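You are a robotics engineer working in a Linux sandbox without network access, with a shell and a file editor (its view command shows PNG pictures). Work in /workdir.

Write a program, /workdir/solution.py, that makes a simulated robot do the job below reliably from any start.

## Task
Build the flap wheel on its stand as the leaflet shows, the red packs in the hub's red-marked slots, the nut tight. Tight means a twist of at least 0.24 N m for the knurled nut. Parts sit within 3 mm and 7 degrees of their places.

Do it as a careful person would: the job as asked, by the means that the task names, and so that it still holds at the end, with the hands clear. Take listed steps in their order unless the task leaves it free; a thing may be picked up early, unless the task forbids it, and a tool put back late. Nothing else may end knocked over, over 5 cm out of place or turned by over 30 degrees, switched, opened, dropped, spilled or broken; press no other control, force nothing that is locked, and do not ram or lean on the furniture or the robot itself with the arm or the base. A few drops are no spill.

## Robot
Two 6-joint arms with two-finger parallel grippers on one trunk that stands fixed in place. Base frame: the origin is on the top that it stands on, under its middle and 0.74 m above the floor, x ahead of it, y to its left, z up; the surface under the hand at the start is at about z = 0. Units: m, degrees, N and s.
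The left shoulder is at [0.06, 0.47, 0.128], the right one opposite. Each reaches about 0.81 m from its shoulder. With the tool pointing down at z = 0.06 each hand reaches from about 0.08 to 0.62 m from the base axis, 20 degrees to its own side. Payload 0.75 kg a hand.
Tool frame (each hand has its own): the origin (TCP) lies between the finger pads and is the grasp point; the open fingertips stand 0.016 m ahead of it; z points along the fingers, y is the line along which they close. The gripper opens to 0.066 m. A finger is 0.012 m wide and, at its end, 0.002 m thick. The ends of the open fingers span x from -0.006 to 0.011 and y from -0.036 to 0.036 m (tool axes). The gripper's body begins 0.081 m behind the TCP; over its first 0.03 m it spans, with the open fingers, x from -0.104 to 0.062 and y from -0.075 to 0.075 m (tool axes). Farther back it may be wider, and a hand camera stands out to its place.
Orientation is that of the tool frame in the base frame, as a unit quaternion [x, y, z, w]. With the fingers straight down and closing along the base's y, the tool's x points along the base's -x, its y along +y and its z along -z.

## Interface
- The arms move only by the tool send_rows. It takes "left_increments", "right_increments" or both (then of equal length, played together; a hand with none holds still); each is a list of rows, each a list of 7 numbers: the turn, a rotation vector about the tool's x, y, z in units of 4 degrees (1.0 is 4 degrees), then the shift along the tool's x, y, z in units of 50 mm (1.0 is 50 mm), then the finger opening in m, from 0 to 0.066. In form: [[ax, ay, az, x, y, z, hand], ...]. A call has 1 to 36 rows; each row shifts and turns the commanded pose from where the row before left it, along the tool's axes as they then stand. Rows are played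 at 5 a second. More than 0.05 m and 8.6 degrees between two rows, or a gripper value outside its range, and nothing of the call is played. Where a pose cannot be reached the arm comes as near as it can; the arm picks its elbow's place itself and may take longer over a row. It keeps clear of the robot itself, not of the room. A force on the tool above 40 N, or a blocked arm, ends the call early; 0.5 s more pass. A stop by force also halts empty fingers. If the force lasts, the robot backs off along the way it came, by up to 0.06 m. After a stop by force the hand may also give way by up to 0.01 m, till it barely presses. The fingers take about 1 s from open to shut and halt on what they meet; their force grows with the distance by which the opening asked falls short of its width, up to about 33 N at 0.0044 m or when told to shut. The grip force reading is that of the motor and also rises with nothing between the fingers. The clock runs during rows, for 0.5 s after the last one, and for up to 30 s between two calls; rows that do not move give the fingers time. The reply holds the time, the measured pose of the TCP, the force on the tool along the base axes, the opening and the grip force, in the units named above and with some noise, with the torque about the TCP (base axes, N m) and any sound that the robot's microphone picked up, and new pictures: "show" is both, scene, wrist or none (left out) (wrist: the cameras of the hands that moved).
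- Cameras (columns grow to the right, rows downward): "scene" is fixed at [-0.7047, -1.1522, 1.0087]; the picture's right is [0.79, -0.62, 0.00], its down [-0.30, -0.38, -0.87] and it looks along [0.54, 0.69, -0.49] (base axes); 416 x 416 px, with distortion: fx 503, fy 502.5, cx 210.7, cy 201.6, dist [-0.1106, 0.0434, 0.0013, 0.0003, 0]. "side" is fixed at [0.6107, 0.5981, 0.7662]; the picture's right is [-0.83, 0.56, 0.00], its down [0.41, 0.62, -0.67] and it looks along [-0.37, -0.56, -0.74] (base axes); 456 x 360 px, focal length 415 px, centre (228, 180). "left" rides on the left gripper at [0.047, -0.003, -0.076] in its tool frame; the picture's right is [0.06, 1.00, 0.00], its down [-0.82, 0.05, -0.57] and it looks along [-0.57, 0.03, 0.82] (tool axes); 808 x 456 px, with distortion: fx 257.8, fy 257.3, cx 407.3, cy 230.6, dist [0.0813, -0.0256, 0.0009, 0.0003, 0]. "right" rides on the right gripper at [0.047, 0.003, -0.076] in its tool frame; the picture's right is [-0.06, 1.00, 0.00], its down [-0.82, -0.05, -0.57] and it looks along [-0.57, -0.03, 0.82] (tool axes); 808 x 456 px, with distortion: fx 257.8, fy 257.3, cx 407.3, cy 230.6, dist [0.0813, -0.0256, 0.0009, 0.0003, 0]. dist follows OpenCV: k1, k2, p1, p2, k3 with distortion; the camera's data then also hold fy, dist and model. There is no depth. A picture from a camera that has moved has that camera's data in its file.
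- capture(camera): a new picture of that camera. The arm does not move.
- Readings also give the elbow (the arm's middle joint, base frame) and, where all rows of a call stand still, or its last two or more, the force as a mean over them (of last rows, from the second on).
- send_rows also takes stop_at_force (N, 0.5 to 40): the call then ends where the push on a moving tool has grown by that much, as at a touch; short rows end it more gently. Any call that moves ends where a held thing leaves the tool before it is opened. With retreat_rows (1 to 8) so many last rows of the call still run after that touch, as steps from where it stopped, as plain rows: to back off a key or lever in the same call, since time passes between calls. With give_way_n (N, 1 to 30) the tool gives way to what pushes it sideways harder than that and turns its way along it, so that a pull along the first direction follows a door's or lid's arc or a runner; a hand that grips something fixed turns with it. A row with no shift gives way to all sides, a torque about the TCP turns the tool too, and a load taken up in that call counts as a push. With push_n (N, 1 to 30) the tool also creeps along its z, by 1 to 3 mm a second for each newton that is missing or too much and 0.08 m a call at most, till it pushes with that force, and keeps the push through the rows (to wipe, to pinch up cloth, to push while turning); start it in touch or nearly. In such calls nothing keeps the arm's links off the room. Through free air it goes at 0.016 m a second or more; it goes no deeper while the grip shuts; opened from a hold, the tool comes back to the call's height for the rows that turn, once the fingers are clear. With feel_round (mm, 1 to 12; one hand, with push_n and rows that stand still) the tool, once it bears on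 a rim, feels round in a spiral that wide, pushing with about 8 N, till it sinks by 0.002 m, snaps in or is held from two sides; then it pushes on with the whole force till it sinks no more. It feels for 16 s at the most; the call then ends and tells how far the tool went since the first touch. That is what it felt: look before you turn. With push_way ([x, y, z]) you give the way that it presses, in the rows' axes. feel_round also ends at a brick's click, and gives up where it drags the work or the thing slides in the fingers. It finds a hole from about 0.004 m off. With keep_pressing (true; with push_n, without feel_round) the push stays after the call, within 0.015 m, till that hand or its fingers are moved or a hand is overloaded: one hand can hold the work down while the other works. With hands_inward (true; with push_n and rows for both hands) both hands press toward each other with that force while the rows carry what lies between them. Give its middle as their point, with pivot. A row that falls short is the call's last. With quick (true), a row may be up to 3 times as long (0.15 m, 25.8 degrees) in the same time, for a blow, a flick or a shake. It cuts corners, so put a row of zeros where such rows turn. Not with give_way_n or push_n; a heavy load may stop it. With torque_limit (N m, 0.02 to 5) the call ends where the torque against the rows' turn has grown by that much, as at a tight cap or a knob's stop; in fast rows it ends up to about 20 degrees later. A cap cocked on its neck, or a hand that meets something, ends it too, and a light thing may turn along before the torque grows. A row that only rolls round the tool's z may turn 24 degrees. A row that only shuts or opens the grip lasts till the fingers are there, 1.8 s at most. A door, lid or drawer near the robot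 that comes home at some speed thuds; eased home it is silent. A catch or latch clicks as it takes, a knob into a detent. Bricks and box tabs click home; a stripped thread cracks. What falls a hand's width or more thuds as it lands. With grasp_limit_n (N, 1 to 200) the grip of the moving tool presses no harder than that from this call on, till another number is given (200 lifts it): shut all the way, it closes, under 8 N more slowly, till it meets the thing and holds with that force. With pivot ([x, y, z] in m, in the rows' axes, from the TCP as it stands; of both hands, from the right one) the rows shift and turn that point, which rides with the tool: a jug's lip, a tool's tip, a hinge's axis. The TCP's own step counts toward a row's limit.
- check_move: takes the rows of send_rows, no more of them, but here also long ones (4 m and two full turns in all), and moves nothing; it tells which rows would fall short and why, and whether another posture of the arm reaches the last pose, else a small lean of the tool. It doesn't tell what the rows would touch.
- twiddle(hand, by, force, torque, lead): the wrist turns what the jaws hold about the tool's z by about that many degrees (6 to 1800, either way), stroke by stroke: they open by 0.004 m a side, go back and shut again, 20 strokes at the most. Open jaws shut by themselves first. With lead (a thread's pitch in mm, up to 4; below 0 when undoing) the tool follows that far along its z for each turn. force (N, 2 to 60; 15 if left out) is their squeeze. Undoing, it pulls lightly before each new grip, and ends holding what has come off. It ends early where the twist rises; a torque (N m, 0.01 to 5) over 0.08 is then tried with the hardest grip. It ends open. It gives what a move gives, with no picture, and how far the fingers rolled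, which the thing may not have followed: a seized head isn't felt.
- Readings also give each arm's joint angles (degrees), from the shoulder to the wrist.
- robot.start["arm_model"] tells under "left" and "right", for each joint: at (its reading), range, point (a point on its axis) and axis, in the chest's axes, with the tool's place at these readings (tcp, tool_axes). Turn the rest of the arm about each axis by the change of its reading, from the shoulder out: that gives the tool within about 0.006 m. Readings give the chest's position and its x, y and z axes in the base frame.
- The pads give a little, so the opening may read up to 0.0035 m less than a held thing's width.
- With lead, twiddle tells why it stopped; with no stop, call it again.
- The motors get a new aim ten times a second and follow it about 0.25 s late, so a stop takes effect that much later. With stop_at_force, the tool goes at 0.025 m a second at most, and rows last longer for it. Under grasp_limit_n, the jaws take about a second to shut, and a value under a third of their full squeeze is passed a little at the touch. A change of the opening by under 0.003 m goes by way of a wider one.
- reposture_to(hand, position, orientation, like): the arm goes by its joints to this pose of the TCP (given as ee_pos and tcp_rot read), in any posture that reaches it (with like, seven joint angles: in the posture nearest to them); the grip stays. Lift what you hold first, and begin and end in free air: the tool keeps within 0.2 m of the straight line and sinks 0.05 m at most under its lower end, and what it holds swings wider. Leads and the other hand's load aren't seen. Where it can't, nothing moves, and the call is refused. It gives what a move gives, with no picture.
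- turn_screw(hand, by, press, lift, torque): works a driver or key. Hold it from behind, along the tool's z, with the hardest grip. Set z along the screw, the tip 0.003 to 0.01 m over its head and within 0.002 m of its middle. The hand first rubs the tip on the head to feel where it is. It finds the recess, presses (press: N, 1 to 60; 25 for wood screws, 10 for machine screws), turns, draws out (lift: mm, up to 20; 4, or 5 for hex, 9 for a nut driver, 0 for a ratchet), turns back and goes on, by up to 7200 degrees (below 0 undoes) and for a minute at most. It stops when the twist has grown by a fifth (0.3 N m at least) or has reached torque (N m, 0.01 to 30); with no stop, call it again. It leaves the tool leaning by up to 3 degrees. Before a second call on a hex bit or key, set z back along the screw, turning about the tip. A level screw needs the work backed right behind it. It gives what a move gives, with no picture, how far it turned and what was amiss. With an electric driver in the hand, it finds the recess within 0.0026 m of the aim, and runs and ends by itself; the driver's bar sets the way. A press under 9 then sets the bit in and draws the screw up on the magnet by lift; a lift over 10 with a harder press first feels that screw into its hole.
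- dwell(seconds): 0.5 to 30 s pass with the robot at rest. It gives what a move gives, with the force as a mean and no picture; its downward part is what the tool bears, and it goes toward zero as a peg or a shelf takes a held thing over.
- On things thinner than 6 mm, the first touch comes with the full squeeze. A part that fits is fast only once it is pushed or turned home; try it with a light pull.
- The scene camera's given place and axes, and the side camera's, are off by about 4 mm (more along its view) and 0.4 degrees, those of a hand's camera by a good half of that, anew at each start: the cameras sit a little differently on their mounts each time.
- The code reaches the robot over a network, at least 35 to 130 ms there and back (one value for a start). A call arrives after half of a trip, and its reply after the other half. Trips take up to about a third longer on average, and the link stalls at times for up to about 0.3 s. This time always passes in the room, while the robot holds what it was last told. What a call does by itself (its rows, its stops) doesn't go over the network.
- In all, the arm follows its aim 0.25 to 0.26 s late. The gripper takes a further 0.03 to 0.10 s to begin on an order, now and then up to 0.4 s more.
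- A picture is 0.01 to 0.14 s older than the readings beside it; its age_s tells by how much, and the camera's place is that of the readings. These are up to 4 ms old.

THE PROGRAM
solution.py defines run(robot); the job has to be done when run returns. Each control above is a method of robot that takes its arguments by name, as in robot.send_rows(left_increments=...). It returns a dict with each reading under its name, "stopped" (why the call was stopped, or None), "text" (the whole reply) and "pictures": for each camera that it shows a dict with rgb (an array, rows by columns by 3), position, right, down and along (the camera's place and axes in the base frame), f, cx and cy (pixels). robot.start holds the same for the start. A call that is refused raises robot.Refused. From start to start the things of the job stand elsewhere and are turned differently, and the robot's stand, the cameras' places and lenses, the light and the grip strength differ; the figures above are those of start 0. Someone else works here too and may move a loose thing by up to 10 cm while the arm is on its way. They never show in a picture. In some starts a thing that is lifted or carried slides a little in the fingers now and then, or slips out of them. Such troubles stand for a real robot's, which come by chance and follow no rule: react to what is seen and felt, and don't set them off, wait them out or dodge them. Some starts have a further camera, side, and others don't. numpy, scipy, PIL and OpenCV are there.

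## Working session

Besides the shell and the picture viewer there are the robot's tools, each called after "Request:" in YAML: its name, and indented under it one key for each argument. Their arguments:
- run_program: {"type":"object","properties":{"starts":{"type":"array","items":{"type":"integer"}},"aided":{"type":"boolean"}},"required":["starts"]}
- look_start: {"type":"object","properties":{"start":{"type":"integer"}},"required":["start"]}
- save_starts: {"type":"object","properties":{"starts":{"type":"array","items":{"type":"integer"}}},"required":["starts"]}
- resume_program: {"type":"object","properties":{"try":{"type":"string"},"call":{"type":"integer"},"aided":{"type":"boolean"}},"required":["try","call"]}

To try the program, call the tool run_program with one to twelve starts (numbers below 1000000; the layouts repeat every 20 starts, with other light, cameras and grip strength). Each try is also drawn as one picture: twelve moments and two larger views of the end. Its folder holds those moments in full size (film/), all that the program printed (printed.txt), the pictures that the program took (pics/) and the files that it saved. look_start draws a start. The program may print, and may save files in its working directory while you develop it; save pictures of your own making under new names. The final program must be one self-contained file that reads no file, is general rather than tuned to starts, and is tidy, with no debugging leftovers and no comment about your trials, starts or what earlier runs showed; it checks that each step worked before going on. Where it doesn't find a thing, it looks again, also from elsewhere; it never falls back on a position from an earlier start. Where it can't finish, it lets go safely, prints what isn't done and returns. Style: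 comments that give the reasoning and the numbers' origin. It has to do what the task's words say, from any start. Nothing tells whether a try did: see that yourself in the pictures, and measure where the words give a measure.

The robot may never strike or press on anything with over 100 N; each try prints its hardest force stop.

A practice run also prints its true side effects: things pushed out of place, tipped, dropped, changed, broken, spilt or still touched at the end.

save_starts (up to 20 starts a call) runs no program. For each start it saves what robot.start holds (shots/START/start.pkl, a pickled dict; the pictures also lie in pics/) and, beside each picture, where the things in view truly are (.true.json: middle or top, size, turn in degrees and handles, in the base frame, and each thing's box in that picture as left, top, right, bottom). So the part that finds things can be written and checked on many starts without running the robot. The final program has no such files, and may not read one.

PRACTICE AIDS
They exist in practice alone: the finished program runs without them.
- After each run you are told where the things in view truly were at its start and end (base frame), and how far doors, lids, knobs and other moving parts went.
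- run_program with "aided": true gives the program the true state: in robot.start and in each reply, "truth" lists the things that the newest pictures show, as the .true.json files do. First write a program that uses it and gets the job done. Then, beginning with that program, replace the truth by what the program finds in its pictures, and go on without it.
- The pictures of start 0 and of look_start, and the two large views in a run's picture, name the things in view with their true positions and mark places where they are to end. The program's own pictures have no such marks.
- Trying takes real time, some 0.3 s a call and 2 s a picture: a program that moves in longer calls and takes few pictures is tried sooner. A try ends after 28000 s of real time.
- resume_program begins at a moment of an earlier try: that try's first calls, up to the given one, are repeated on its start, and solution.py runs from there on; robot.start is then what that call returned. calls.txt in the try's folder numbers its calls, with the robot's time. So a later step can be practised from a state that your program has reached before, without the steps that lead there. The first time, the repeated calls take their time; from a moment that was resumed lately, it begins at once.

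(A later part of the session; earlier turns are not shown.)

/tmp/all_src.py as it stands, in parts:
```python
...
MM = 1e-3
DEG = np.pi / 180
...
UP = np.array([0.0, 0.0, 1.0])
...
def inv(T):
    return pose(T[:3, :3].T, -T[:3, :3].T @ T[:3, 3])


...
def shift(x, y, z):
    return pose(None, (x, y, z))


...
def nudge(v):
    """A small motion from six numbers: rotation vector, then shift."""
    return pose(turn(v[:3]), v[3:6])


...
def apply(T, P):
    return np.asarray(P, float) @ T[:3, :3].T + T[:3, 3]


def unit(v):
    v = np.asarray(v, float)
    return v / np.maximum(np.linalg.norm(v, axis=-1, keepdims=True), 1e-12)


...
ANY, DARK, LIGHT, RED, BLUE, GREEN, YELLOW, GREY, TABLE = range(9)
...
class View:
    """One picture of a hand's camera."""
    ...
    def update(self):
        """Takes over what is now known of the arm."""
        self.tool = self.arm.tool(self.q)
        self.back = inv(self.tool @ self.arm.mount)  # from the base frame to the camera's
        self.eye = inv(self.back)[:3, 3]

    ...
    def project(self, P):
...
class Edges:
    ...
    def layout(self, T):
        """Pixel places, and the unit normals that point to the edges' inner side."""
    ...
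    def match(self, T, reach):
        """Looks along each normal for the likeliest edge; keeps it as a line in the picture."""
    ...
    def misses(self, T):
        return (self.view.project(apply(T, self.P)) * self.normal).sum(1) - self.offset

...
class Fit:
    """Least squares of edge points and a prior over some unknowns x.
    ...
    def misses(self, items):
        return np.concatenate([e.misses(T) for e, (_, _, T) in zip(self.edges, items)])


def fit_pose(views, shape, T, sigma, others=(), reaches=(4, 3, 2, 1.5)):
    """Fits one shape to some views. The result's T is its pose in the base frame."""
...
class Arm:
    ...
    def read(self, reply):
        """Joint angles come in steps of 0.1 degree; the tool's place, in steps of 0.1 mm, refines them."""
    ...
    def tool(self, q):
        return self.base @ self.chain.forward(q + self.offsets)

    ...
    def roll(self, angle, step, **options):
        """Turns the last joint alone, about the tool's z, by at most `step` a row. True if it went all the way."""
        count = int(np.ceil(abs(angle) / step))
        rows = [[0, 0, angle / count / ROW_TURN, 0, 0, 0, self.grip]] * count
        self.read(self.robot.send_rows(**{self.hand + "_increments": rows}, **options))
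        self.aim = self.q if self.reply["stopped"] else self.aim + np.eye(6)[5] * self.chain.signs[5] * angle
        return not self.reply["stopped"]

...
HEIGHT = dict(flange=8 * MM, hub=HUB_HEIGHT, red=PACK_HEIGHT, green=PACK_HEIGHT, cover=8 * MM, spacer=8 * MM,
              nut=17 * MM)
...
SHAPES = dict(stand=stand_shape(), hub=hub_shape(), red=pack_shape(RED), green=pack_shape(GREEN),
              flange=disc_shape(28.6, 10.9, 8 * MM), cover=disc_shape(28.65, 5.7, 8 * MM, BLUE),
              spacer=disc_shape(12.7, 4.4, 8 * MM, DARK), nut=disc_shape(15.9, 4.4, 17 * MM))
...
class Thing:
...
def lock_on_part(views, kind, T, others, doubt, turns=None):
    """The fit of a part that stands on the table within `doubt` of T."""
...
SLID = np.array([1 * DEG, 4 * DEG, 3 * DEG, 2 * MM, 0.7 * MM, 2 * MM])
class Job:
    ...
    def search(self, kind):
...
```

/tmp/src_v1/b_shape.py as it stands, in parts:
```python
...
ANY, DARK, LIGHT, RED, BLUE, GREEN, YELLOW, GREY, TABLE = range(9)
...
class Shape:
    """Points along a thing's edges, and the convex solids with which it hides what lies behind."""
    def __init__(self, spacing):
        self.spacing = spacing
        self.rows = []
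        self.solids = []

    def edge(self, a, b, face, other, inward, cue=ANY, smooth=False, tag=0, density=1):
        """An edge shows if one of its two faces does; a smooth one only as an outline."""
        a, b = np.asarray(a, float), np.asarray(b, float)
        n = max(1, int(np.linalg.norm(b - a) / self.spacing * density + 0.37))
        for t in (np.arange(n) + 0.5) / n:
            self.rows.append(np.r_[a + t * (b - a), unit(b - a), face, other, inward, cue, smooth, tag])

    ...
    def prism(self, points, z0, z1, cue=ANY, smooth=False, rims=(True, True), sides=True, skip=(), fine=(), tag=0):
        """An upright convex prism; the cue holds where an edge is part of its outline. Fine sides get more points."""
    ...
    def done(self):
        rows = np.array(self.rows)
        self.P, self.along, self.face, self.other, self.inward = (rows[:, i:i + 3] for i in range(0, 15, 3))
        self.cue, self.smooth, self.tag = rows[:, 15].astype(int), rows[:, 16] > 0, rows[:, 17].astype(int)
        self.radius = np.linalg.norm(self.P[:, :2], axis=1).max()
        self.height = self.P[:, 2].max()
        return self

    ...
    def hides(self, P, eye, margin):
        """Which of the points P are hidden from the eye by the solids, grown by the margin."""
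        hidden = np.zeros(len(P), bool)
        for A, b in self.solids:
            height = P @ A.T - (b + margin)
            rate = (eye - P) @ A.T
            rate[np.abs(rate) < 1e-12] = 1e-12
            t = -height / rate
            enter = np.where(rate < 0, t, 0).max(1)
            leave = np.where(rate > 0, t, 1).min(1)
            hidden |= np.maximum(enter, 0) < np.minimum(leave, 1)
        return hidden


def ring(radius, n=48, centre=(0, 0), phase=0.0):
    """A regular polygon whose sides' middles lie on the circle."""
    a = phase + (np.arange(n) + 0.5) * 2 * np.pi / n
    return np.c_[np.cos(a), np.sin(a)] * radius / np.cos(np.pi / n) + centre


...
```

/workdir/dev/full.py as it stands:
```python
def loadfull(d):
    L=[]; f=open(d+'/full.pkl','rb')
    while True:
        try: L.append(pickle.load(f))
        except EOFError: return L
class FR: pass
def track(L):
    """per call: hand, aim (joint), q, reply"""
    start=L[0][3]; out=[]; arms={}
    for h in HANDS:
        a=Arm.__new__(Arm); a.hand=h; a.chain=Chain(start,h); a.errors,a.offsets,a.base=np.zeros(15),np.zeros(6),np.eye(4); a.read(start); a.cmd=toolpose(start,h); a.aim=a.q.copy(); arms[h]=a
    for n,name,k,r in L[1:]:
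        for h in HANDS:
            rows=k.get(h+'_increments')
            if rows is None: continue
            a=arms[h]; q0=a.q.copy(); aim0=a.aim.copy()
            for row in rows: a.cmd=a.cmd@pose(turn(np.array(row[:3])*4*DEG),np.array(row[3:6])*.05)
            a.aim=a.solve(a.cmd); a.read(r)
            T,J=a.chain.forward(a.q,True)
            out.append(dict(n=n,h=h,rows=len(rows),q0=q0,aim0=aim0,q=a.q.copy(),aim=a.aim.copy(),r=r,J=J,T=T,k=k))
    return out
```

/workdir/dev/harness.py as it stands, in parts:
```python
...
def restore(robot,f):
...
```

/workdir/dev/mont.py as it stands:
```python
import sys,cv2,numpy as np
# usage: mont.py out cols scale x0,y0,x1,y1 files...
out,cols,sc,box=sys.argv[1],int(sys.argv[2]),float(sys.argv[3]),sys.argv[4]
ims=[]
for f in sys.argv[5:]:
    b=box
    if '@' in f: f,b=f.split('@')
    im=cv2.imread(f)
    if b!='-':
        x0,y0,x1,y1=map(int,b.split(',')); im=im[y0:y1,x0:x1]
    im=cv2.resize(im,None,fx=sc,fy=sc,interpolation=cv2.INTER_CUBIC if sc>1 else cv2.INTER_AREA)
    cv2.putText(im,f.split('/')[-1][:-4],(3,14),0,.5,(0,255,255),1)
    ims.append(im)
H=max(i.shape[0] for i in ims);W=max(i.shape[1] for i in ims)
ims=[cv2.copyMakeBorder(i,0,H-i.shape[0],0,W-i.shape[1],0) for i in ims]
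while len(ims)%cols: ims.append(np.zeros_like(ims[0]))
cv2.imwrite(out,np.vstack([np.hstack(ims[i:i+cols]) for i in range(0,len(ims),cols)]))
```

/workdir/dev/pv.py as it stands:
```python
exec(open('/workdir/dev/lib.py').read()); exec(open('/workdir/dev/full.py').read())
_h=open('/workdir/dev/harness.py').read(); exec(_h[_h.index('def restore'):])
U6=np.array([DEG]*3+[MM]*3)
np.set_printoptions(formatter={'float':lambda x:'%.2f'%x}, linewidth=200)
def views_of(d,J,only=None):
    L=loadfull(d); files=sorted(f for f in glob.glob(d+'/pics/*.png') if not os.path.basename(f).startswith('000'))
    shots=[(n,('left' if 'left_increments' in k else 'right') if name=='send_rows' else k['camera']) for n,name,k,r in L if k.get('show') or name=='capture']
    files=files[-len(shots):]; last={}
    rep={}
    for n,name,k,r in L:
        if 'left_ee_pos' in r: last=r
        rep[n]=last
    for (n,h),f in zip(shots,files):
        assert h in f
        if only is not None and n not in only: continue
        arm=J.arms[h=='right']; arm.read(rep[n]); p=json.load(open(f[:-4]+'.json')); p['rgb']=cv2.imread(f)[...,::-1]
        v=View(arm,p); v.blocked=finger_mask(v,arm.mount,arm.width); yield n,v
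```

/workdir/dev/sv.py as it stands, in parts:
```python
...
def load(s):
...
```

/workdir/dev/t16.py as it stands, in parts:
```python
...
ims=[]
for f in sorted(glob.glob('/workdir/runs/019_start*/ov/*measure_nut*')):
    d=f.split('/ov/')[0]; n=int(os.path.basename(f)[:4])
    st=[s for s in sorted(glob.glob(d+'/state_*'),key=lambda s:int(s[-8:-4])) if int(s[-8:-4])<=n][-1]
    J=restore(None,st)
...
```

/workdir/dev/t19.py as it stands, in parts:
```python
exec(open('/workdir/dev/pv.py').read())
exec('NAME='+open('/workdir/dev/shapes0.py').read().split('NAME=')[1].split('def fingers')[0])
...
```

View /workdir/v/a.png

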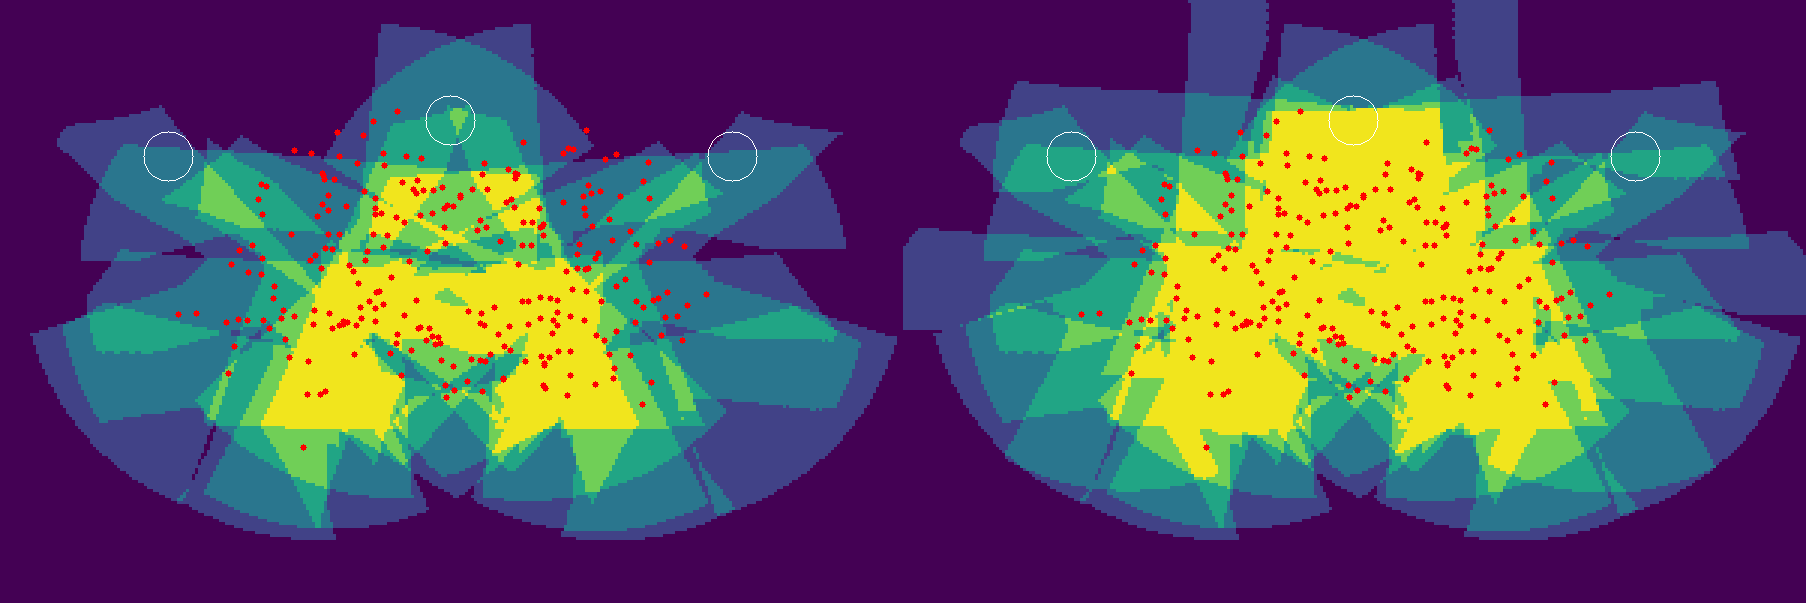

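```bash
cd /workdir && python - <<'EOF'
import glob,re
for d in sorted(glob.glob('runs/01[4-9]_start*')):
    try: L=open(d+'/notes.txt').read().split('\n')
    except: continue
    cur='';k=0
    for l in L:
        if 'PICK' in l: cur=l;k=0
        m=re.search(r'held q(\S+) (\d+) \[(.*)\] w (\S+)',l)
        if m:
            k+=1; v=list(map(float,m.group(3).split()))
            if max(map(abs,v[:3]))>2 or max(map(abs,v[3:]))>2: print(d[5:],cur[:32],'#%d'%k,l)
EOF
grep -h "left the tool" runs/*/calls.log | cut -c1-330; sed -n 36,56p runs/019_start15/calls.log | cut -c1-200
```

```text
015_start0 [212] PICK left spacer [42.83 8. #1 [218] held q0.78 73 [-0.01 -2.20 -0.02 0.92 -0.01 0.75] w 24.8
016_start0  #1 [255] held q0.54 77 [-0.07 4.56 0.26 -4.83 -0.19 -0.60] w 31.0
017_start0  #1 [256] held q0.59 75 [-0.18 6.07 0.29 -4.69 -0.13 -1.00] w 31.0
018_start0  #1 [256] held q0.59 75 [-0.18 6.07 0.29 -4.69 -0.13 -1.00] w 31.0
019_start10 [184] PICK right spacer [26.11 - #2 [191] held q0.62 73 [-0.05 -3.98 0.05 0.51 0.09 0.86] w 25.3
019_start12 [236] PICK left spacer [39.84 5. #2 [242] held q0.70 67 [-0.02 -3.40 -0.13 0.21 -0.15 1.12] w 23.1
019_start13 [81] PICK left red [42.68 9.33]  #2 [87] held q0.60 179 [0.04 1.18 0.03 -4.52 -0.03 1.41] w 11.3
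019_start13 [95] PICK left red [17.18 15.47] #2 [102] held q0.69 180 [-0.05 -0.57 0.62 -4.36 0.04 0.44] w 11.5
019_start13 [95] PICK left red [17.18 15.47] #3 [113] held q0.65 179 [0.13 8.80 -0.71 -2.30 -0.03 0.30] w 11.5
019_start13 [189] PICK right green [26.94 -1 #1 [195] held q0.65 179 [-0.00 -2.41 -0.19 0.01 -0.07 1.37] w 12.0
019_start15 [58] PICK right hub [32.79 -18.2 #2 [65] held q0.69 429 [0.16 -0.03 -0.06 0.13 -0.01 3.48] w 54.7
019_start15 [217] PICK right green [21.79 -1 #2 [223] held q0.50 170 [-0.27 1.14 -0.17 3.22 -0.03 0.38] w 11.5
019_start15 [261] PICK right spacer [30.31 - #2 [270] held q0.56 68 [0.05 -4.53 0.12 0.74 0.11 0.62] w 23.2
019_start15 [293] PICK right nut [16.00 -12. #2 [300] held q0.57 76 [-0.28 -2.14 -0.07 -0.56 0.19 1.09] w 31.0
019_start16 [132] PICK right green [12.19 -1 #1 [138] held q0.76 195 [-0.09 -1.00 -0.60 0.72 -0.15 -2.08] w 12.0
019_start16 [178] PICK right spacer [34.98 - #2 [184] held q0.71 70 [0.01 -2.98 0.03 0.36 0.03 0.77] w 24.2
019_start16 [191] PICK left nut [17.09 13.80 #1 [197] held q0.59 76 [-0.29 -2.72 -0.12 -2.05 -0.00 2.34] w 31.1
019_start17 [145] PICK right green [18.51 -1 #2 [152] held q0.58 193 [0.31 2.83 -0.10 -0.06 -0.02 1.15] w 11.6
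019_start17 [225] PICK right spacer [30.89 - #2 [232] held q0.53 67 [0.02 -4.10 0.05 0.56 0.05 0.71] w 23.2
019_start17 [225] PICK right spacer [30.89 - #3 [237] held q0.52 50 [0.24 -11.95 0.05 -1.19 -0.43 6.12] w 23.2
019_start17 [225] PICK right spacer [30.89 - #4 [240] held q0.57 54 [-0.19 -3.59 0.45 5.79 0.49 -6.61] w 23.2
019_start17 [244] PICK left spacer [12.16 -5 #1 [250] held q0.69 69 [-0.05 -3.10 0.06 0.53 0.07 0.58] w 23.0
019_start17 [259] PICK left nut [12.73 10.13 #1 [265] held q0.47 73 [0.05 -3.48 -0.19 -2.85 0.17 2.28] w 30.4
019_start17 [259] PICK left nut [12.73 10.13 #3 [269] held q0.59 72 [0.18 -2.11 0.12 1.42 0.01 -1.35] w 30.4
189 3.1 487.6 send_rows left 18 {'show': 'wrist'} [0.3437, 0.2499, 0.1254] 0.0002 23.5 [9.1, -5.6, 0.4] stopped in row 9 (left hand): the held thing left the tool; the commanded pose is now the measured one ['stopped in row 9 (left hand): the held thing left the tool; the commanded pose is now the measured one']
42 4.6 134.0 send_rows right 19 {'show': 'wrist'} [0.327, -0.1611, 0.1182] 0.0001 25.6 [9.3, 8.9, -1.1] stopped in row 12 (right hand): the held thing left the tool; the commanded pose is now the measured one ['stopped in row 12 (right hand): the held thing left the tool; the commanded pose is now the measured one']
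53 3.6 162.3 send_rows right 6 {'show': 'wrist'} [0.3248, -0.186, 0.0779] 0.0003 22.7 [0.0, -1.3, 0.6] stopped in row 6 (right hand): the held thing left the tool; the commanded pose is now the measured one ['stopped in row 6 (right hand): the held thing left the tool; the commanded pose is now the measured one']
36 3.1 121.9 send_rows right 11 {'show': 'wrist'} [0.3416, -0.3733, 0.074] 0.066 0.1 [-1.0, 0.4, 2.7] None []
37 1.2 123.6 send_rows right 5 {} [0.3399, -0.3724, 0.0572] 0.066 0.1 [1.2, -0.5, 4.5] None []
38 1.6 125.9 send_rows right 8 {} [0.3413, -0.3725, 0.0313] 0.066 0.1 [0.2, 1.2, 4.1] None []
39 1.6 127.5 send_rows right 5 {} [0.3405, -0.3721, 0.0305] 0.066 0.1 [-1.2, -0.9, 4.2] None []
40 1.5 129.1 send_rows right 1 {} [0.3403, -0.3718, 0.0305] 0.0548 32.9 [-2.4, 0.3, 3.0] None []
41 3.2 130.9 send_rows right 6 {'show': 'wrist'} [0.3407, -0.3715, 0.0753] 0.0548 32.8 [1.5, 0.3, -7.9] None []
42 4.6 134.0 send_rows right 19 {'show': 'wrist'} [0.327, -0.1611, 0.1182] 0.0001 25.6 [9.3, 8.9, -1.1] stopped in row 12 (right hand): the held thing left the tool; the commanded pose is now the meas
43 1.0 134.9 send_rows left 1 {} [0.2452, 0.3963, 0.2349] 0.0652 0.0 [0.1, 0.4, 0.1] None []
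44 0.7 136.3 send_rows right 1 {} [0.3267, -0.162, 0.1191] 0.0119 0.0 [0.3, 0.2, -1.5] None []
45 1.1 138.6 send_rows right 8 {} [0.3244, -0.1643, 0.1748] 0.0119 0.0 [1.7, 1.1, -5.0] None []
46 2.4 140.7 send_rows right 7 {'show': 'wrist'} [0.3255, -0.1562, 0.2022] 0.0657 0.1 [-7.2, -9.2, -4.9] None []
47 3.7 144.0 send_rows right 13 {'show': 'wrist'} [0.3311, -0.163, 0.202] 0.0657 0.0 [9.4, 11.1, 3.8] None []
48 4.7 149.1 send_rows right 22 {'show': 'wrist'} [0.3207, -0.1584, 0.2014] 0.0657 0.0 [8.5, 11.2, 2.6] None []
49 4.8 154.2 send_rows right 12 {'show': 'wrist'} [0.3244, -0.1843, 0.0745] 0.0657 0.0 [1.0, 1.1, 4.5] None []
50 1.5 155.9 send_rows right 5 {} [0.3254, -0.1841, 0.058] 0.0657 0.1 [0.5, -0.1, 3.8] None []
51 1.8 158.1 send_rows right 8 {} [0.3249, -0.1847, 0.0287] 0.0657 0.1 [-0.3, -0.4, 3.4] None []
52 1.4 159.7 send_rows right 1 {} [0.3249, -0.1847, 0.0286] 0.0548 33.0 [0.3, -0.8, 6.6] None []
53 3.6 162.3 send_rows right 6 {'show': 'wrist'} [0.3248, -0.186, 0.0779] 0.0003 22.7 [0.0, -1.3, 0.6] stopped in row 6 (right hand): the held thing left the tool; the commanded pose is now the measur
54 0.6 163.3 send_rows right 1 {} [0.3248, -0.186, 0.0779] 0.0121 0.0 [-0.6, -0.8, -0.2] None []
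55 2.0 166.2 send_rows right 11 {} [0.3252, -0.1863, 0.169] 0.0121 0.2 [2.0, 2.4, -6.2] None []
56 2.1 168.1 send_rows right 6 {'show': 'wrist'} [0.3276, -0.1823, 0.1986] 0.0659 0.0 [-7.4, -8.3, -4.4] None []
```

```bash
cd /workdir && ls runs/019_start17/ov | sed -n '/0225/,/0258/p' | tr '\n' ' '; python dev/mont.py v/a.png 4 1.4 380,60,660,440 runs/019_start17/ov/023[127]_held.jpg runs/019_start17/ov/0240_held.jpg runs/019_start10/ov/019[01]_held.jpg runs/019_start12/ov/024[12]_held.jpg; sed -n '/PICK right spacer/,/PICK left nut/p' runs/019_start17/notes.txt
```

```text
0225_gauge.jpg 0225_height.jpg 0227_measure_spacer.jpg 0231_held.jpg 0232_gauge.jpg 0232_held.jpg 0237_gauge.jpg 0237_held.jpg 0240_held.jpg 0246_measure_spacer.jpg 0250_held.jpg 0251_gauge.jpg 0251_held.jpg 0256_gauge.jpg 0256_held.jpg 0259_gauge.jpg 0259_height.jpg 0260_measure_nut.jpg 0265_held.jpg 0266_gauge.jpg 0266_held.jpg 0269_gauge.jpg 0269_held.jpg 0325_gauge.jpg 0325_height.jpg [225] PICK right spacer [30.89 -12.61] pitch 0
[227] measure spacer q0.73 [0.01 0.00 0.00 -0.10 0.58 0.65]
[228] settle 0 [0.34 -0.17 0.01 -0.48 -0.41 0.34]
[229] settle 0 [0.08 -0.23 -0.03 0.17 -1.03 0.92]
[230] jaws 0.0 -> 23.3 32.6
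[231] held q0.63 67 [-0.01 -0.08 -0.01 -1.44 -0.06 0.12] w 23.2
[232] held q0.53 67 [0.02 -4.10 0.05 0.56 0.05 0.71] w 23.2
[232] gauge q [0.75 0.00] [68, 0] local [-0.00 -0.00 0.01 -0.09 0.76 0.39] hub [0.00 0.00 0.00]
[232]    part at [0.39 -0.41 114.16] turn [-0.46 -3.65 0.13]
[236] settle 3 [-0.15 0.27 -0.18 0.05 -0.20 -0.31]
[237] held q0.52 50 [0.24 -11.95 0.05 -1.19 -0.43 6.12] w 23.2
[237] gauge q [0.72 0.00] [102, 0] local [-0.10 0.04 -0.02 0.11 0.82 0.56] hub [0.00 0.00 0.00]
[237]    part at [5.25 -0.72 95.72] turn [-0.76 -12.36 -0.18]
[238] TROUBLE the spacer does not go on
[239] PUT spacer [12.00 -6.00]
[240] held q0.57 54 [-0.19 -3.59 0.45 5.79 0.49 -6.61] w 23.2
[243] jaws 31.2 -> 31.1 0.1
[244] PICK left spacer [12.16 -5.78] pitch 0
[246] measure spacer q0.63 [-0.00 0.01 0.00 0.68 -0.02 0.83]
[247] settle 0 [-0.18 0.09 -0.10 -0.87 0.25 1.63]
[248] settle 0 [-0.04 0.10 0.36 -0.88 0.12 0.23]
[249] jaws 0.0 -> 23.1 33.3
[250] held q0.69 69 [-0.05 -3.10 0.06 0.53 0.07 0.58] w 23.0
[251] held q0.61 69 [0.04 -1.95 0.01 0.13 -0.01 0.60] w 23.0
[251] gauge q [0.78 0.00] [80, 0] local [0.04 0.02 0.06 -0.14 -0.24 0.19] hub [0.00 0.00 0.00]
[251]    part at [0.84 0.69 118.36] turn [-0.08 -2.43 -0.07]
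[255] settle 3 [-0.05 -0.12 0.04 -0.11 -0.42 -1.00]
[256] held q0.54 69 [0.02 0.02 -0.01 -0.09 -0.06 0.08] w 23.0
[256] gauge q [0.75 0.00] [97, 0] local [-0.00 -0.01 0.02 -0.06 -0.14 0.44] hub [0.00 0.00 0.00]
[256]    part at [0.51 -0.62 97.75] turn [-0.30 -0.02 -0.03]
[258] jaws 31.0 -> 30.9 0.1
[259] gauge q [0.75 0.00] [132, 0] local [0.04 0.00 0.04 -0.18 -0.19 0.19] hub [0.00 0.00 0.00]
[259] SEATED spacer q0.64 87 height 1.9 [0.10 -0.36 -0.00 -0.28 -0.01 1.85]
[259] done spacer 811
[259] PICK left nut [12.73 10.13] pitch 0
```

View /workdir/v/a.png

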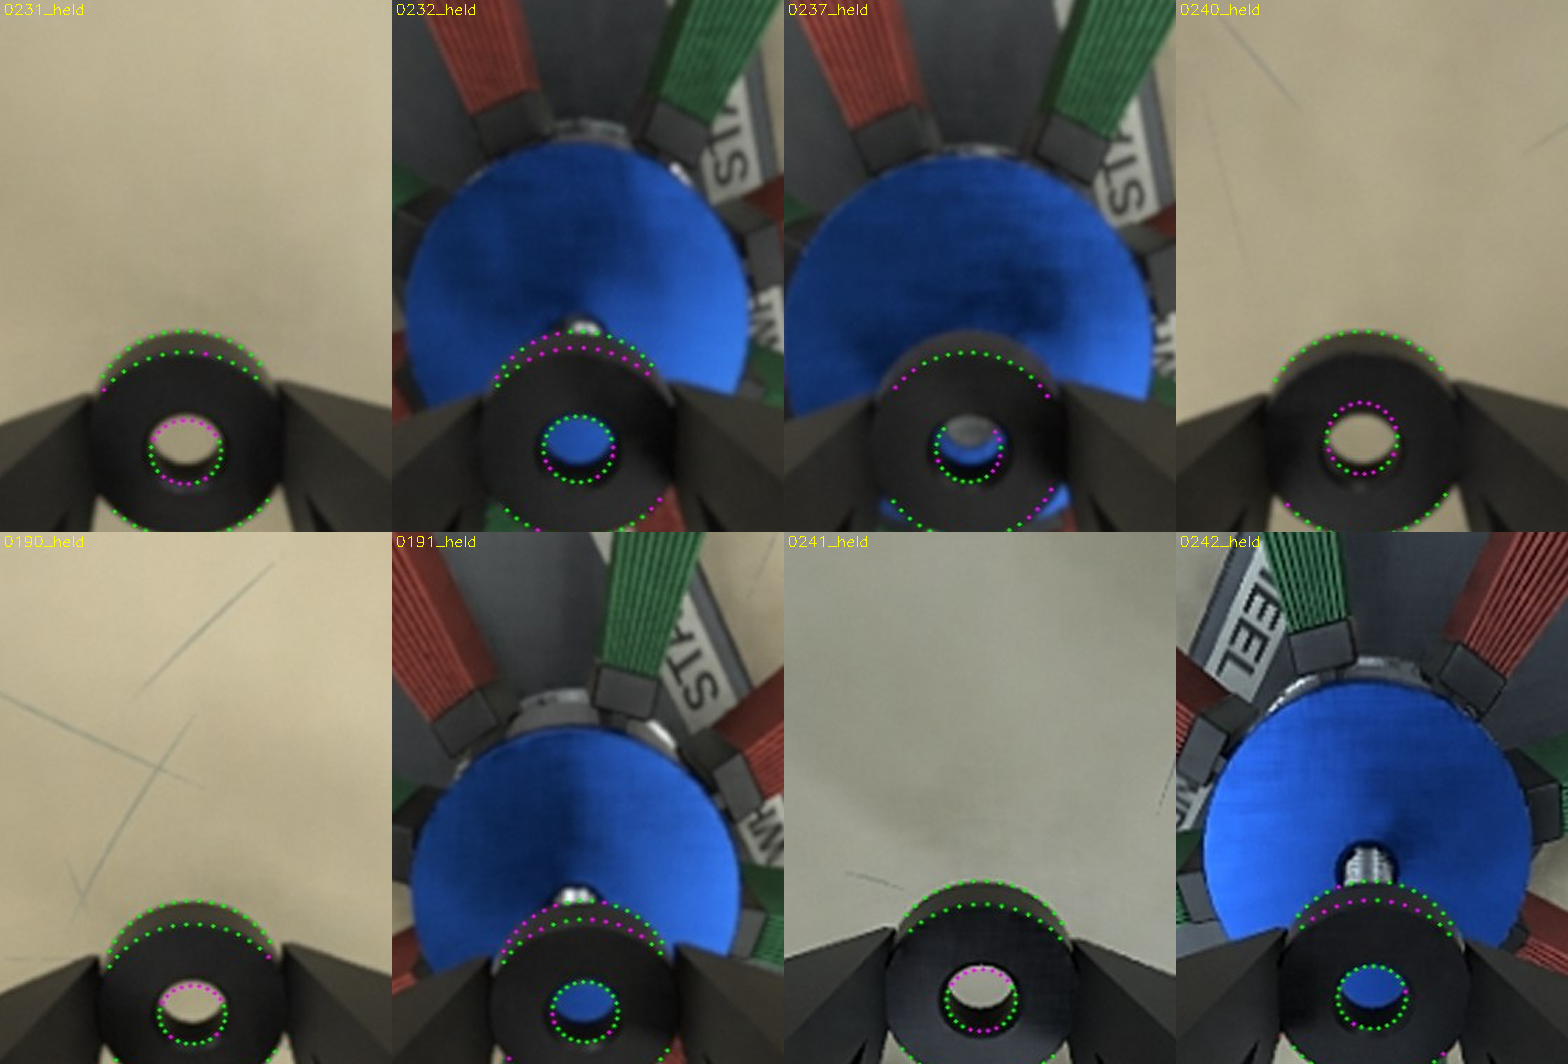

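```bash
cd /workdir && cp -r src /tmp/src_019 && python - <<'EOF'
import re
p='src/b_shape.py'; s=open(p).read()
s=s.replace('''        self.solids = []

''','''        self.solids = []
        self.bore = 0.0  # radius of a hole along the z axis

''')
s=s.replace('''            hidden |= np.maximum(enter, 0) < np.minimum(leave, 1)
        return hidden
''','''            hidden |= np.maximum(enter, 0) < np.minimum(leave, 1)
        if self.bore:
            t = np.clip((np.array([[0], [self.height]]) - P[:, 2]) / (eye[2] - P[:, 2] + 1e-12), 0, 1)
            hidden &= (np.linalg.norm((P + t[..., None] * (eye - P))[..., :2], axis=2) > self.bore - margin).any(0)
        return hidden
''')
open(p,'w').write(s)
EOF
cat > dev/t20.py <<'EOF'
# collects close views of discs (measure / held / height) with first poses -> /tmp/discs.pkl
exec(open('/workdir/dev/pv.py').read())
out=[]
for d in sorted(glob.glob('/workdir/runs/019_start*')):
    sts=sorted(glob.glob(d+'/state_*'),key=lambda s:int(s[-8:-4])); N=open(d+'/notes.txt').read()
    import re
    for m in re.finditer(r'\[(\d+)\] PICK (\w+) (flange|cover|spacer|nut) \[(.*?)\].*\n\[(\d+)\] measure \w+ q(\S+)',N):
        n0,h,kind,xy,n,q=m.groups(); n=int(n)
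        if float(q)<.25: continue
        J=restore(None,[s for s in sts if int(s[-8:-4])<=n][-1])
        for _,v in views_of(d,J,[n]):
            T=shift(*np.array(list(map(float,xy.split())))/100,0); part=Thing(kind,T)
            f=lock_on_part([v],kind,T,[],8*MM,[0]); out.append((d[-2:],n,kind,'table',v,f.T))
        rest=N[m.end():]; rest=rest[:rest.find('PICK')] if 'PICK' in rest else rest
        g=re.search(r'\[(\d+)\] jaws 0.0',rest)
        if not g: continue
        J2=restore(None,[s for s in sts if int(s[-8:-4])<=n][-1]); arm=J2.arms[h=='right']
        arm.read([r for k,nm,kw,r in loadfull(d) if k==int(g.group(1))][0]); held=inv(arm.T)@f.T; held[1,3]=0
        for k in re.findall(r'\[(\d+)\] held',rest):
            for _,v in views_of(d,J2,[int(k)]): out.append((d[-2:],int(k),kind,'held',v,v.tool@held))
pickle.dump([(a,b,c,e,dict(rgb=v.rgb,f=v.f,c=v.c,dist=v.dist,size=v.size,blocked=v.blocked,back=v.back,eye=v.eye,tool=v.tool,mount=v.arm.mount),T) for a,b,c,e,v,T in out],open('/tmp/discs.pkl','wb'))
print(len(out))
EOF
python dev/t20.py
cat > dev/t21.py <<'EOF'
exec(open('/workdir/dev/pv.py').read())
D=[]
for a,b,c,e,vd,T in pickle.load(open('/tmp/discs.pkl','rb')):
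    v=View.__new__(View); v.__dict__.update(vd); v.soft=cv2.GaussianBlur(v.rgb.astype(np.float32),(0,0),0.6); D.append((a,b,c,e,v,T))
def disc(rt,rb,ht,hb,h,cue=ANY,low=True):
    s=Shape(1.5*MM); s.bore=max(ht,hb)*MM
    s.prism(ring(max(rt,rb)*MM),0,h,cue,True,rims=(False,False),sides=False)
    for r,z,cap,sign,tag in ((rt,h,UP,1,0),(rb,0,-UP,1,1),(ht,h,UP,-1,2),(hb,0,-UP,-1,3)):
        if tag==1 and not low: continue
        P=ring(r*MM,48 if sign>0 else 24)
        for a,b in zip(P,np.roll(P,-1,0)):
            out=sign*np.r_[unit(a+b),0]; s.edge(np.r_[a,z],np.r_[b,z],cap,out,-cap-out,cue if sign>0 else ANY,tag=tag)
    return s.done()
if __name__=='__main__':
  for kind,p in dict(flange=[28.6,28.6,10.9,10.9],cover=[28.65,28.65,5.2,5.2],spacer=[12.7,12.7,4.9,4.9],nut=[15.9,16.5,4.4,4.4]).items():
    for where in ('table','held'):
        p=np.array(p)
        for it in range(3):
            sh=disc(*p,HEIGHT[kind]); res=[[],[],[],[]]; Q=[]; X=[]
            for a,b,c,e,v,T in D:
                if c==kind and e==where:
                    f=fit_pose([v],sh,T,[.3*DEG,.3*DEG,0,1.5*MM,1.5*MM,.3*MM]); Q.append(f.overall); X.append(f.x[-1]/MM)
                    E=f.edges[0].match(f.poses[0],2.5); m=E.misses(f.poses[0]); uv,nrm=E.layout(f.poses[0])
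                    g=((v.project(apply(f.poses[0],E.P+unit(E.P*(1,1,0))*1e-4))-uv)*E.normal).sum(1)*10
                    for t in range(4): k=(E.tag==t)&(E.weight>.4); res[t]+=list(-m[k]/g[k])
            d=np.array([np.median(r) if len(r)>10 else 0 for r in res]); p=p+d
        print(kind,where,len(Q),p,'n',[len(r) for r in res],'mad',np.array([np.median(np.abs(r)) if r else 0 for r in res]),'q %.2f min %.2f'%(np.mean(Q),min(Q)))
EOF
python dev/t21.py
```

```text
123
flange table 8 [28.70 28.32 10.93 11.81] n [737, 0, 370, 206] mad [0.13 0.00 0.12 0.51] q 0.62 min 0.47
flange held 32 [28.77 28.32 10.98 11.03] n [2245, 0, 1312, 666] mad [0.10 0.00 0.06 0.72] q 0.55 min 0.39
cover table 7 [28.79 28.66 5.65 5.14] n [671, 16, 163, 73] mad [0.08 0.12 0.09 0.27] q 0.80 min 0.76
cover held 20 [28.82 28.72 5.72 5.37] n [1526, 454, 456, 218] mad [0.06 0.05 0.12 0.23] q 0.77 min 0.66
spacer table 7 [12.84 12.85 4.70 4.90] n [325, 131, 168, 74] mad [0.14 0.04 0.52 0.09] q 0.69 min 0.64
spacer held 22 [12.75 12.74 4.64 5.26] n [619, 344, 520, 217] mad [0.14 0.05 0.29 0.17] q 0.65 min 0.54
nut table 8 [16.03 15.82 4.50 4.57] n [336, 0, 176, 51] mad [0.11 0.00 0.19 0.10] q 0.57 min 0.31
nut held 19 [16.10 15.82 4.59 4.57] n [573, 0, 452, 0] mad [0.08 0.00 0.17 0.00] q 0.63 min 0.48
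```

```bash
cd /workdir && cat > dev/t22.py <<'EOF'
__name__='x'
exec(open('/workdir/dev/t21.py').read())
def disc2(r,hole,h,c,low=True,cue=ANY,lowhole=True):
    s=Shape(1.5*MM); s.bore=hole*MM
    s.prism(ring(r*MM),0,h,cue,True,rims=(low,True),sides=low)
    for z,cap in ((h-c*MM,UP),(c*MM,-UP))[:1+lowhole]:
        P=ring(hole*MM,24)
        for a,b in zip(P,np.roll(P,-1,0)):
            out=-np.r_[unit(a+b),0]; s.edge(np.r_[a,z],np.r_[b,z],cap,out,-cap-out,tag=1)
    return s.done()
def ev(kind,sh,show=False):
    o=[]
    for where in ('table','held'):
        Q=[];X=[]
        for a,b,c,e,v,T in D:
            if c==kind and e==where:
                if e=='table': f=fit_pose([v],sh,T,[.2*DEG,.2*DEG,0,2*MM,2*MM,1.2*MM]); X.append([0,f.x[-1]/MM]); Q.append(f.overall)
                else:
                    H=inv(v.tool)@T; f=Fit(lambda x:[(v,sh,inv(v.mount)@nudge(x)@H)],SLID); X.append([f.x[1]/DEG,f.x[5]/MM]); Q.append(f.overall)
        o.append('%s q %.2f min %.2f mean %s sd %s'%(where,np.mean(Q),min(Q),np.mean(X,0),np.std(X,0)))
    return ' | '.join(o)
for kind,opts in dict(spacer=[(12.8,h,8*MM,c) for h in (4.7,4.9,5.1) for c in (0,.4,.8)],
   cover=[(28.8,h,8*MM,c,True,BLUE) for h,c in ((5.7,0),(5.2,0),(5.2,.5),(5.45,.3))],
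   flange=[(28.75,10.95,8*MM,0,False,ANY,l) for l in (0,1)],nut=[(r,h,17*MM,0,False,ANY,l) for r in (15.9,16.05) for h in (4.4,4.55) for l in (0,1)]).items():
    print(kind,'old',ev(kind,SHAPES[kind]))
    for o in opts: print('  ',o,ev(kind,disc2(*o)))
EOF
python dev/t22.py
```

```text
spacer old table q 0.72 min 0.64 mean [0.00 0.99] sd [0.00 0.36] | held q 0.60 min 0.42 mean [-2.64 -0.17] sd [3.38 0.62]
   (12.8, 4.7, 0.008, 0) table q 0.70 min 0.65 mean [0.00 0.36] sd [0.00 0.36] | held q 0.62 min 0.47 mean [-2.43 0.31] sd [3.13 0.39]
   (12.8, 4.7, 0.008, 0.4) table q 0.71 min 0.64 mean [0.00 0.33] sd [0.00 0.34] | held q 0.65 min 0.49 mean [-1.37 0.07] sd [4.08 0.46]
   (12.8, 4.7, 0.008, 0.8) table q 0.72 min 0.64 mean [0.00 0.32] sd [0.00 0.35] | held q 0.68 min 0.48 mean [-0.99 0.05] sd [3.73 0.47]
   (12.8, 4.9, 0.008, 0) table q 0.68 min 0.64 mean [0.00 0.32] sd [0.00 0.36] | held q 0.62 min 0.48 mean [-1.13 0.18] sd [3.23 0.33]
   (12.8, 4.9, 0.008, 0.4) table q 0.67 min 0.63 mean [0.00 0.29] sd [0.00 0.37] | held q 0.64 min 0.46 mean [-0.23 0.19] sd [2.63 0.30]
   (12.8, 4.9, 0.008, 0.8) table q 0.69 min 0.63 mean [0.00 0.32] sd [0.00 0.37] | held q 0.67 min 0.47 mean [-0.06 0.15] sd [2.41 0.43]
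   (12.8, 5.1, 0.008, 0) table q 0.68 min 0.62 mean [0.00 0.31] sd [0.00 0.38] | held q 0.62 min 0.44 mean [-0.61 -0.21] sd [3.91 0.72]
   (12.8, 5.1, 0.008, 0.4) table q 0.66 min 0.61 mean [0.00 0.34] sd [0.00 0.39] | held q 0.60 min 0.43 mean [-0.07 -0.17] sd [3.29 0.66]
   (12.8, 5.1, 0.008, 0.8) table q 0.66 min 0.62 mean [0.00 0.36] sd [0.00 0.38] | held q 0.61 min 0.40 mean [0.03 -0.07] sd [2.77 0.60]
cover old table q 0.75 min 0.68 mean [0.00 0.55] sd [0.00 0.31] | held q 0.68 min 0.56 mean [0.32 -0.70] sd [0.51 0.32]
   (28.8, 5.7, 0.008, 0, True, 4) table q 0.72 min 0.67 mean [0.00 -0.06] sd [0.00 0.30] | held q 0.66 min 0.55 mean [0.32 -0.27] sd [0.58 0.34]
   (28.8, 5.2, 0.008, 0, True, 4) table q 0.67 min 0.61 mean [0.00 -0.06] sd [0.00 0.29] | held q 0.59 min 0.48 mean [0.08 -0.19] sd [0.65 0.33]
   (28.8, 5.2, 0.008, 0.5, True, 4) table q 0.66 min 0.61 mean [0.00 -0.04] sd [0.00 0.29] | held q 0.59 min 0.47 mean [0.05 -0.18] sd [0.66 0.32]
   (28.8, 5.45, 0.008, 0.3, True, 4) table q 0.70 min 0.64 mean [0.00 -0.04] sd [0.00 0.29] | held q 0.62 min 0.52 mean [0.15 -0.23] sd [0.76 0.36]
flange old table q 0.64 min 0.53 mean [0.00 0.57] sd [0.00 0.67] | held q 0.61 min 0.43 mean [0.34 -0.71] sd [0.93 0.56]
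   (28.75, 10.95, 0.008, 0, False, 0, 0) table q 0.67 min 0.50 mean [0.00 -0.07] sd [0.00 0.61] | held q 0.65 min 0.46 mean [0.18 -0.18] sd [0.87 0.58]
   (28.75, 10.95, 0.008, 0, False, 0, 1) table q 0.62 min 0.46 mean [0.00 -0.07] sd [0.00 0.61] | held q 0.58 min 0.43 mean [0.23 -0.21] sd [0.90 0.58]
nut old table q 0.49 min 0.27 mean [0.00 0.35] sd [0.00 0.39] | held q 0.54 min 0.39 mean [-2.55 -0.45] sd [1.37 1.18]
   (15.9, 4.4, 0.017, 0, False, 0, 0) table q 0.60 min 0.33 mean [0.00 0.20] sd [0.00 0.36] | held q 0.59 min 0.46 mean [-1.75 -1.12] sd [1.58 0.97]
   (15.9, 4.4, 0.017, 0, False, 0, 1) table q 0.58 min 0.30 mean [0.00 0.30] sd [0.00 0.30] | held q 0.59 min 0.46 mean [-1.89 -1.06] sd [1.80 0.85]
   (15.9, 4.55, 0.017, 0, False, 0, 0) table q 0.56 min 0.24 mean [0.00 0.32] sd [0.00 0.30] | held q 0.61 min 0.42 mean [-1.98 -0.98] sd [1.57 0.89]
   (15.9, 4.55, 0.017, 0, False, 0, 1) table q 0.58 min 0.29 mean [0.00 0.29] sd [0.00 0.30] | held q 0.61 min 0.41 mean [-2.14 -0.92] sd [1.85 0.82]
   (16.05, 4.4, 0.017, 0, False, 0, 0) table q 0.57 min 0.28 mean [0.00 -0.11] sd [0.00 0.42] | held q 0.59 min 0.47 mean [-1.17 -0.89] sd [1.54 0.97]
   (16.05, 4.4, 0.017, 0, False, 0, 1) table q 0.57 min 0.31 mean [0.00 -0.09] sd [0.00 0.45] | held q 0.58 min 0.47 mean [-1.22 -0.87] sd [1.64 0.94]
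   (16.05, 4.55, 0.017, 0, False, 0, 0) table q 0.57 min 0.29 mean [0.00 -0.10] sd [0.00 0.47] | held q 0.60 min 0.43 mean [-1.55 -0.78] sd [1.71 1.00]
   (16.05, 4.55, 0.017, 0, False, 0, 1) table q 0.58 min 0.30 mean [0.00 -0.13] sd [0.00 0.44] | held q 0.60 min 0.44 mean [-1.79 -0.68] sd [2.14 0.85]
```

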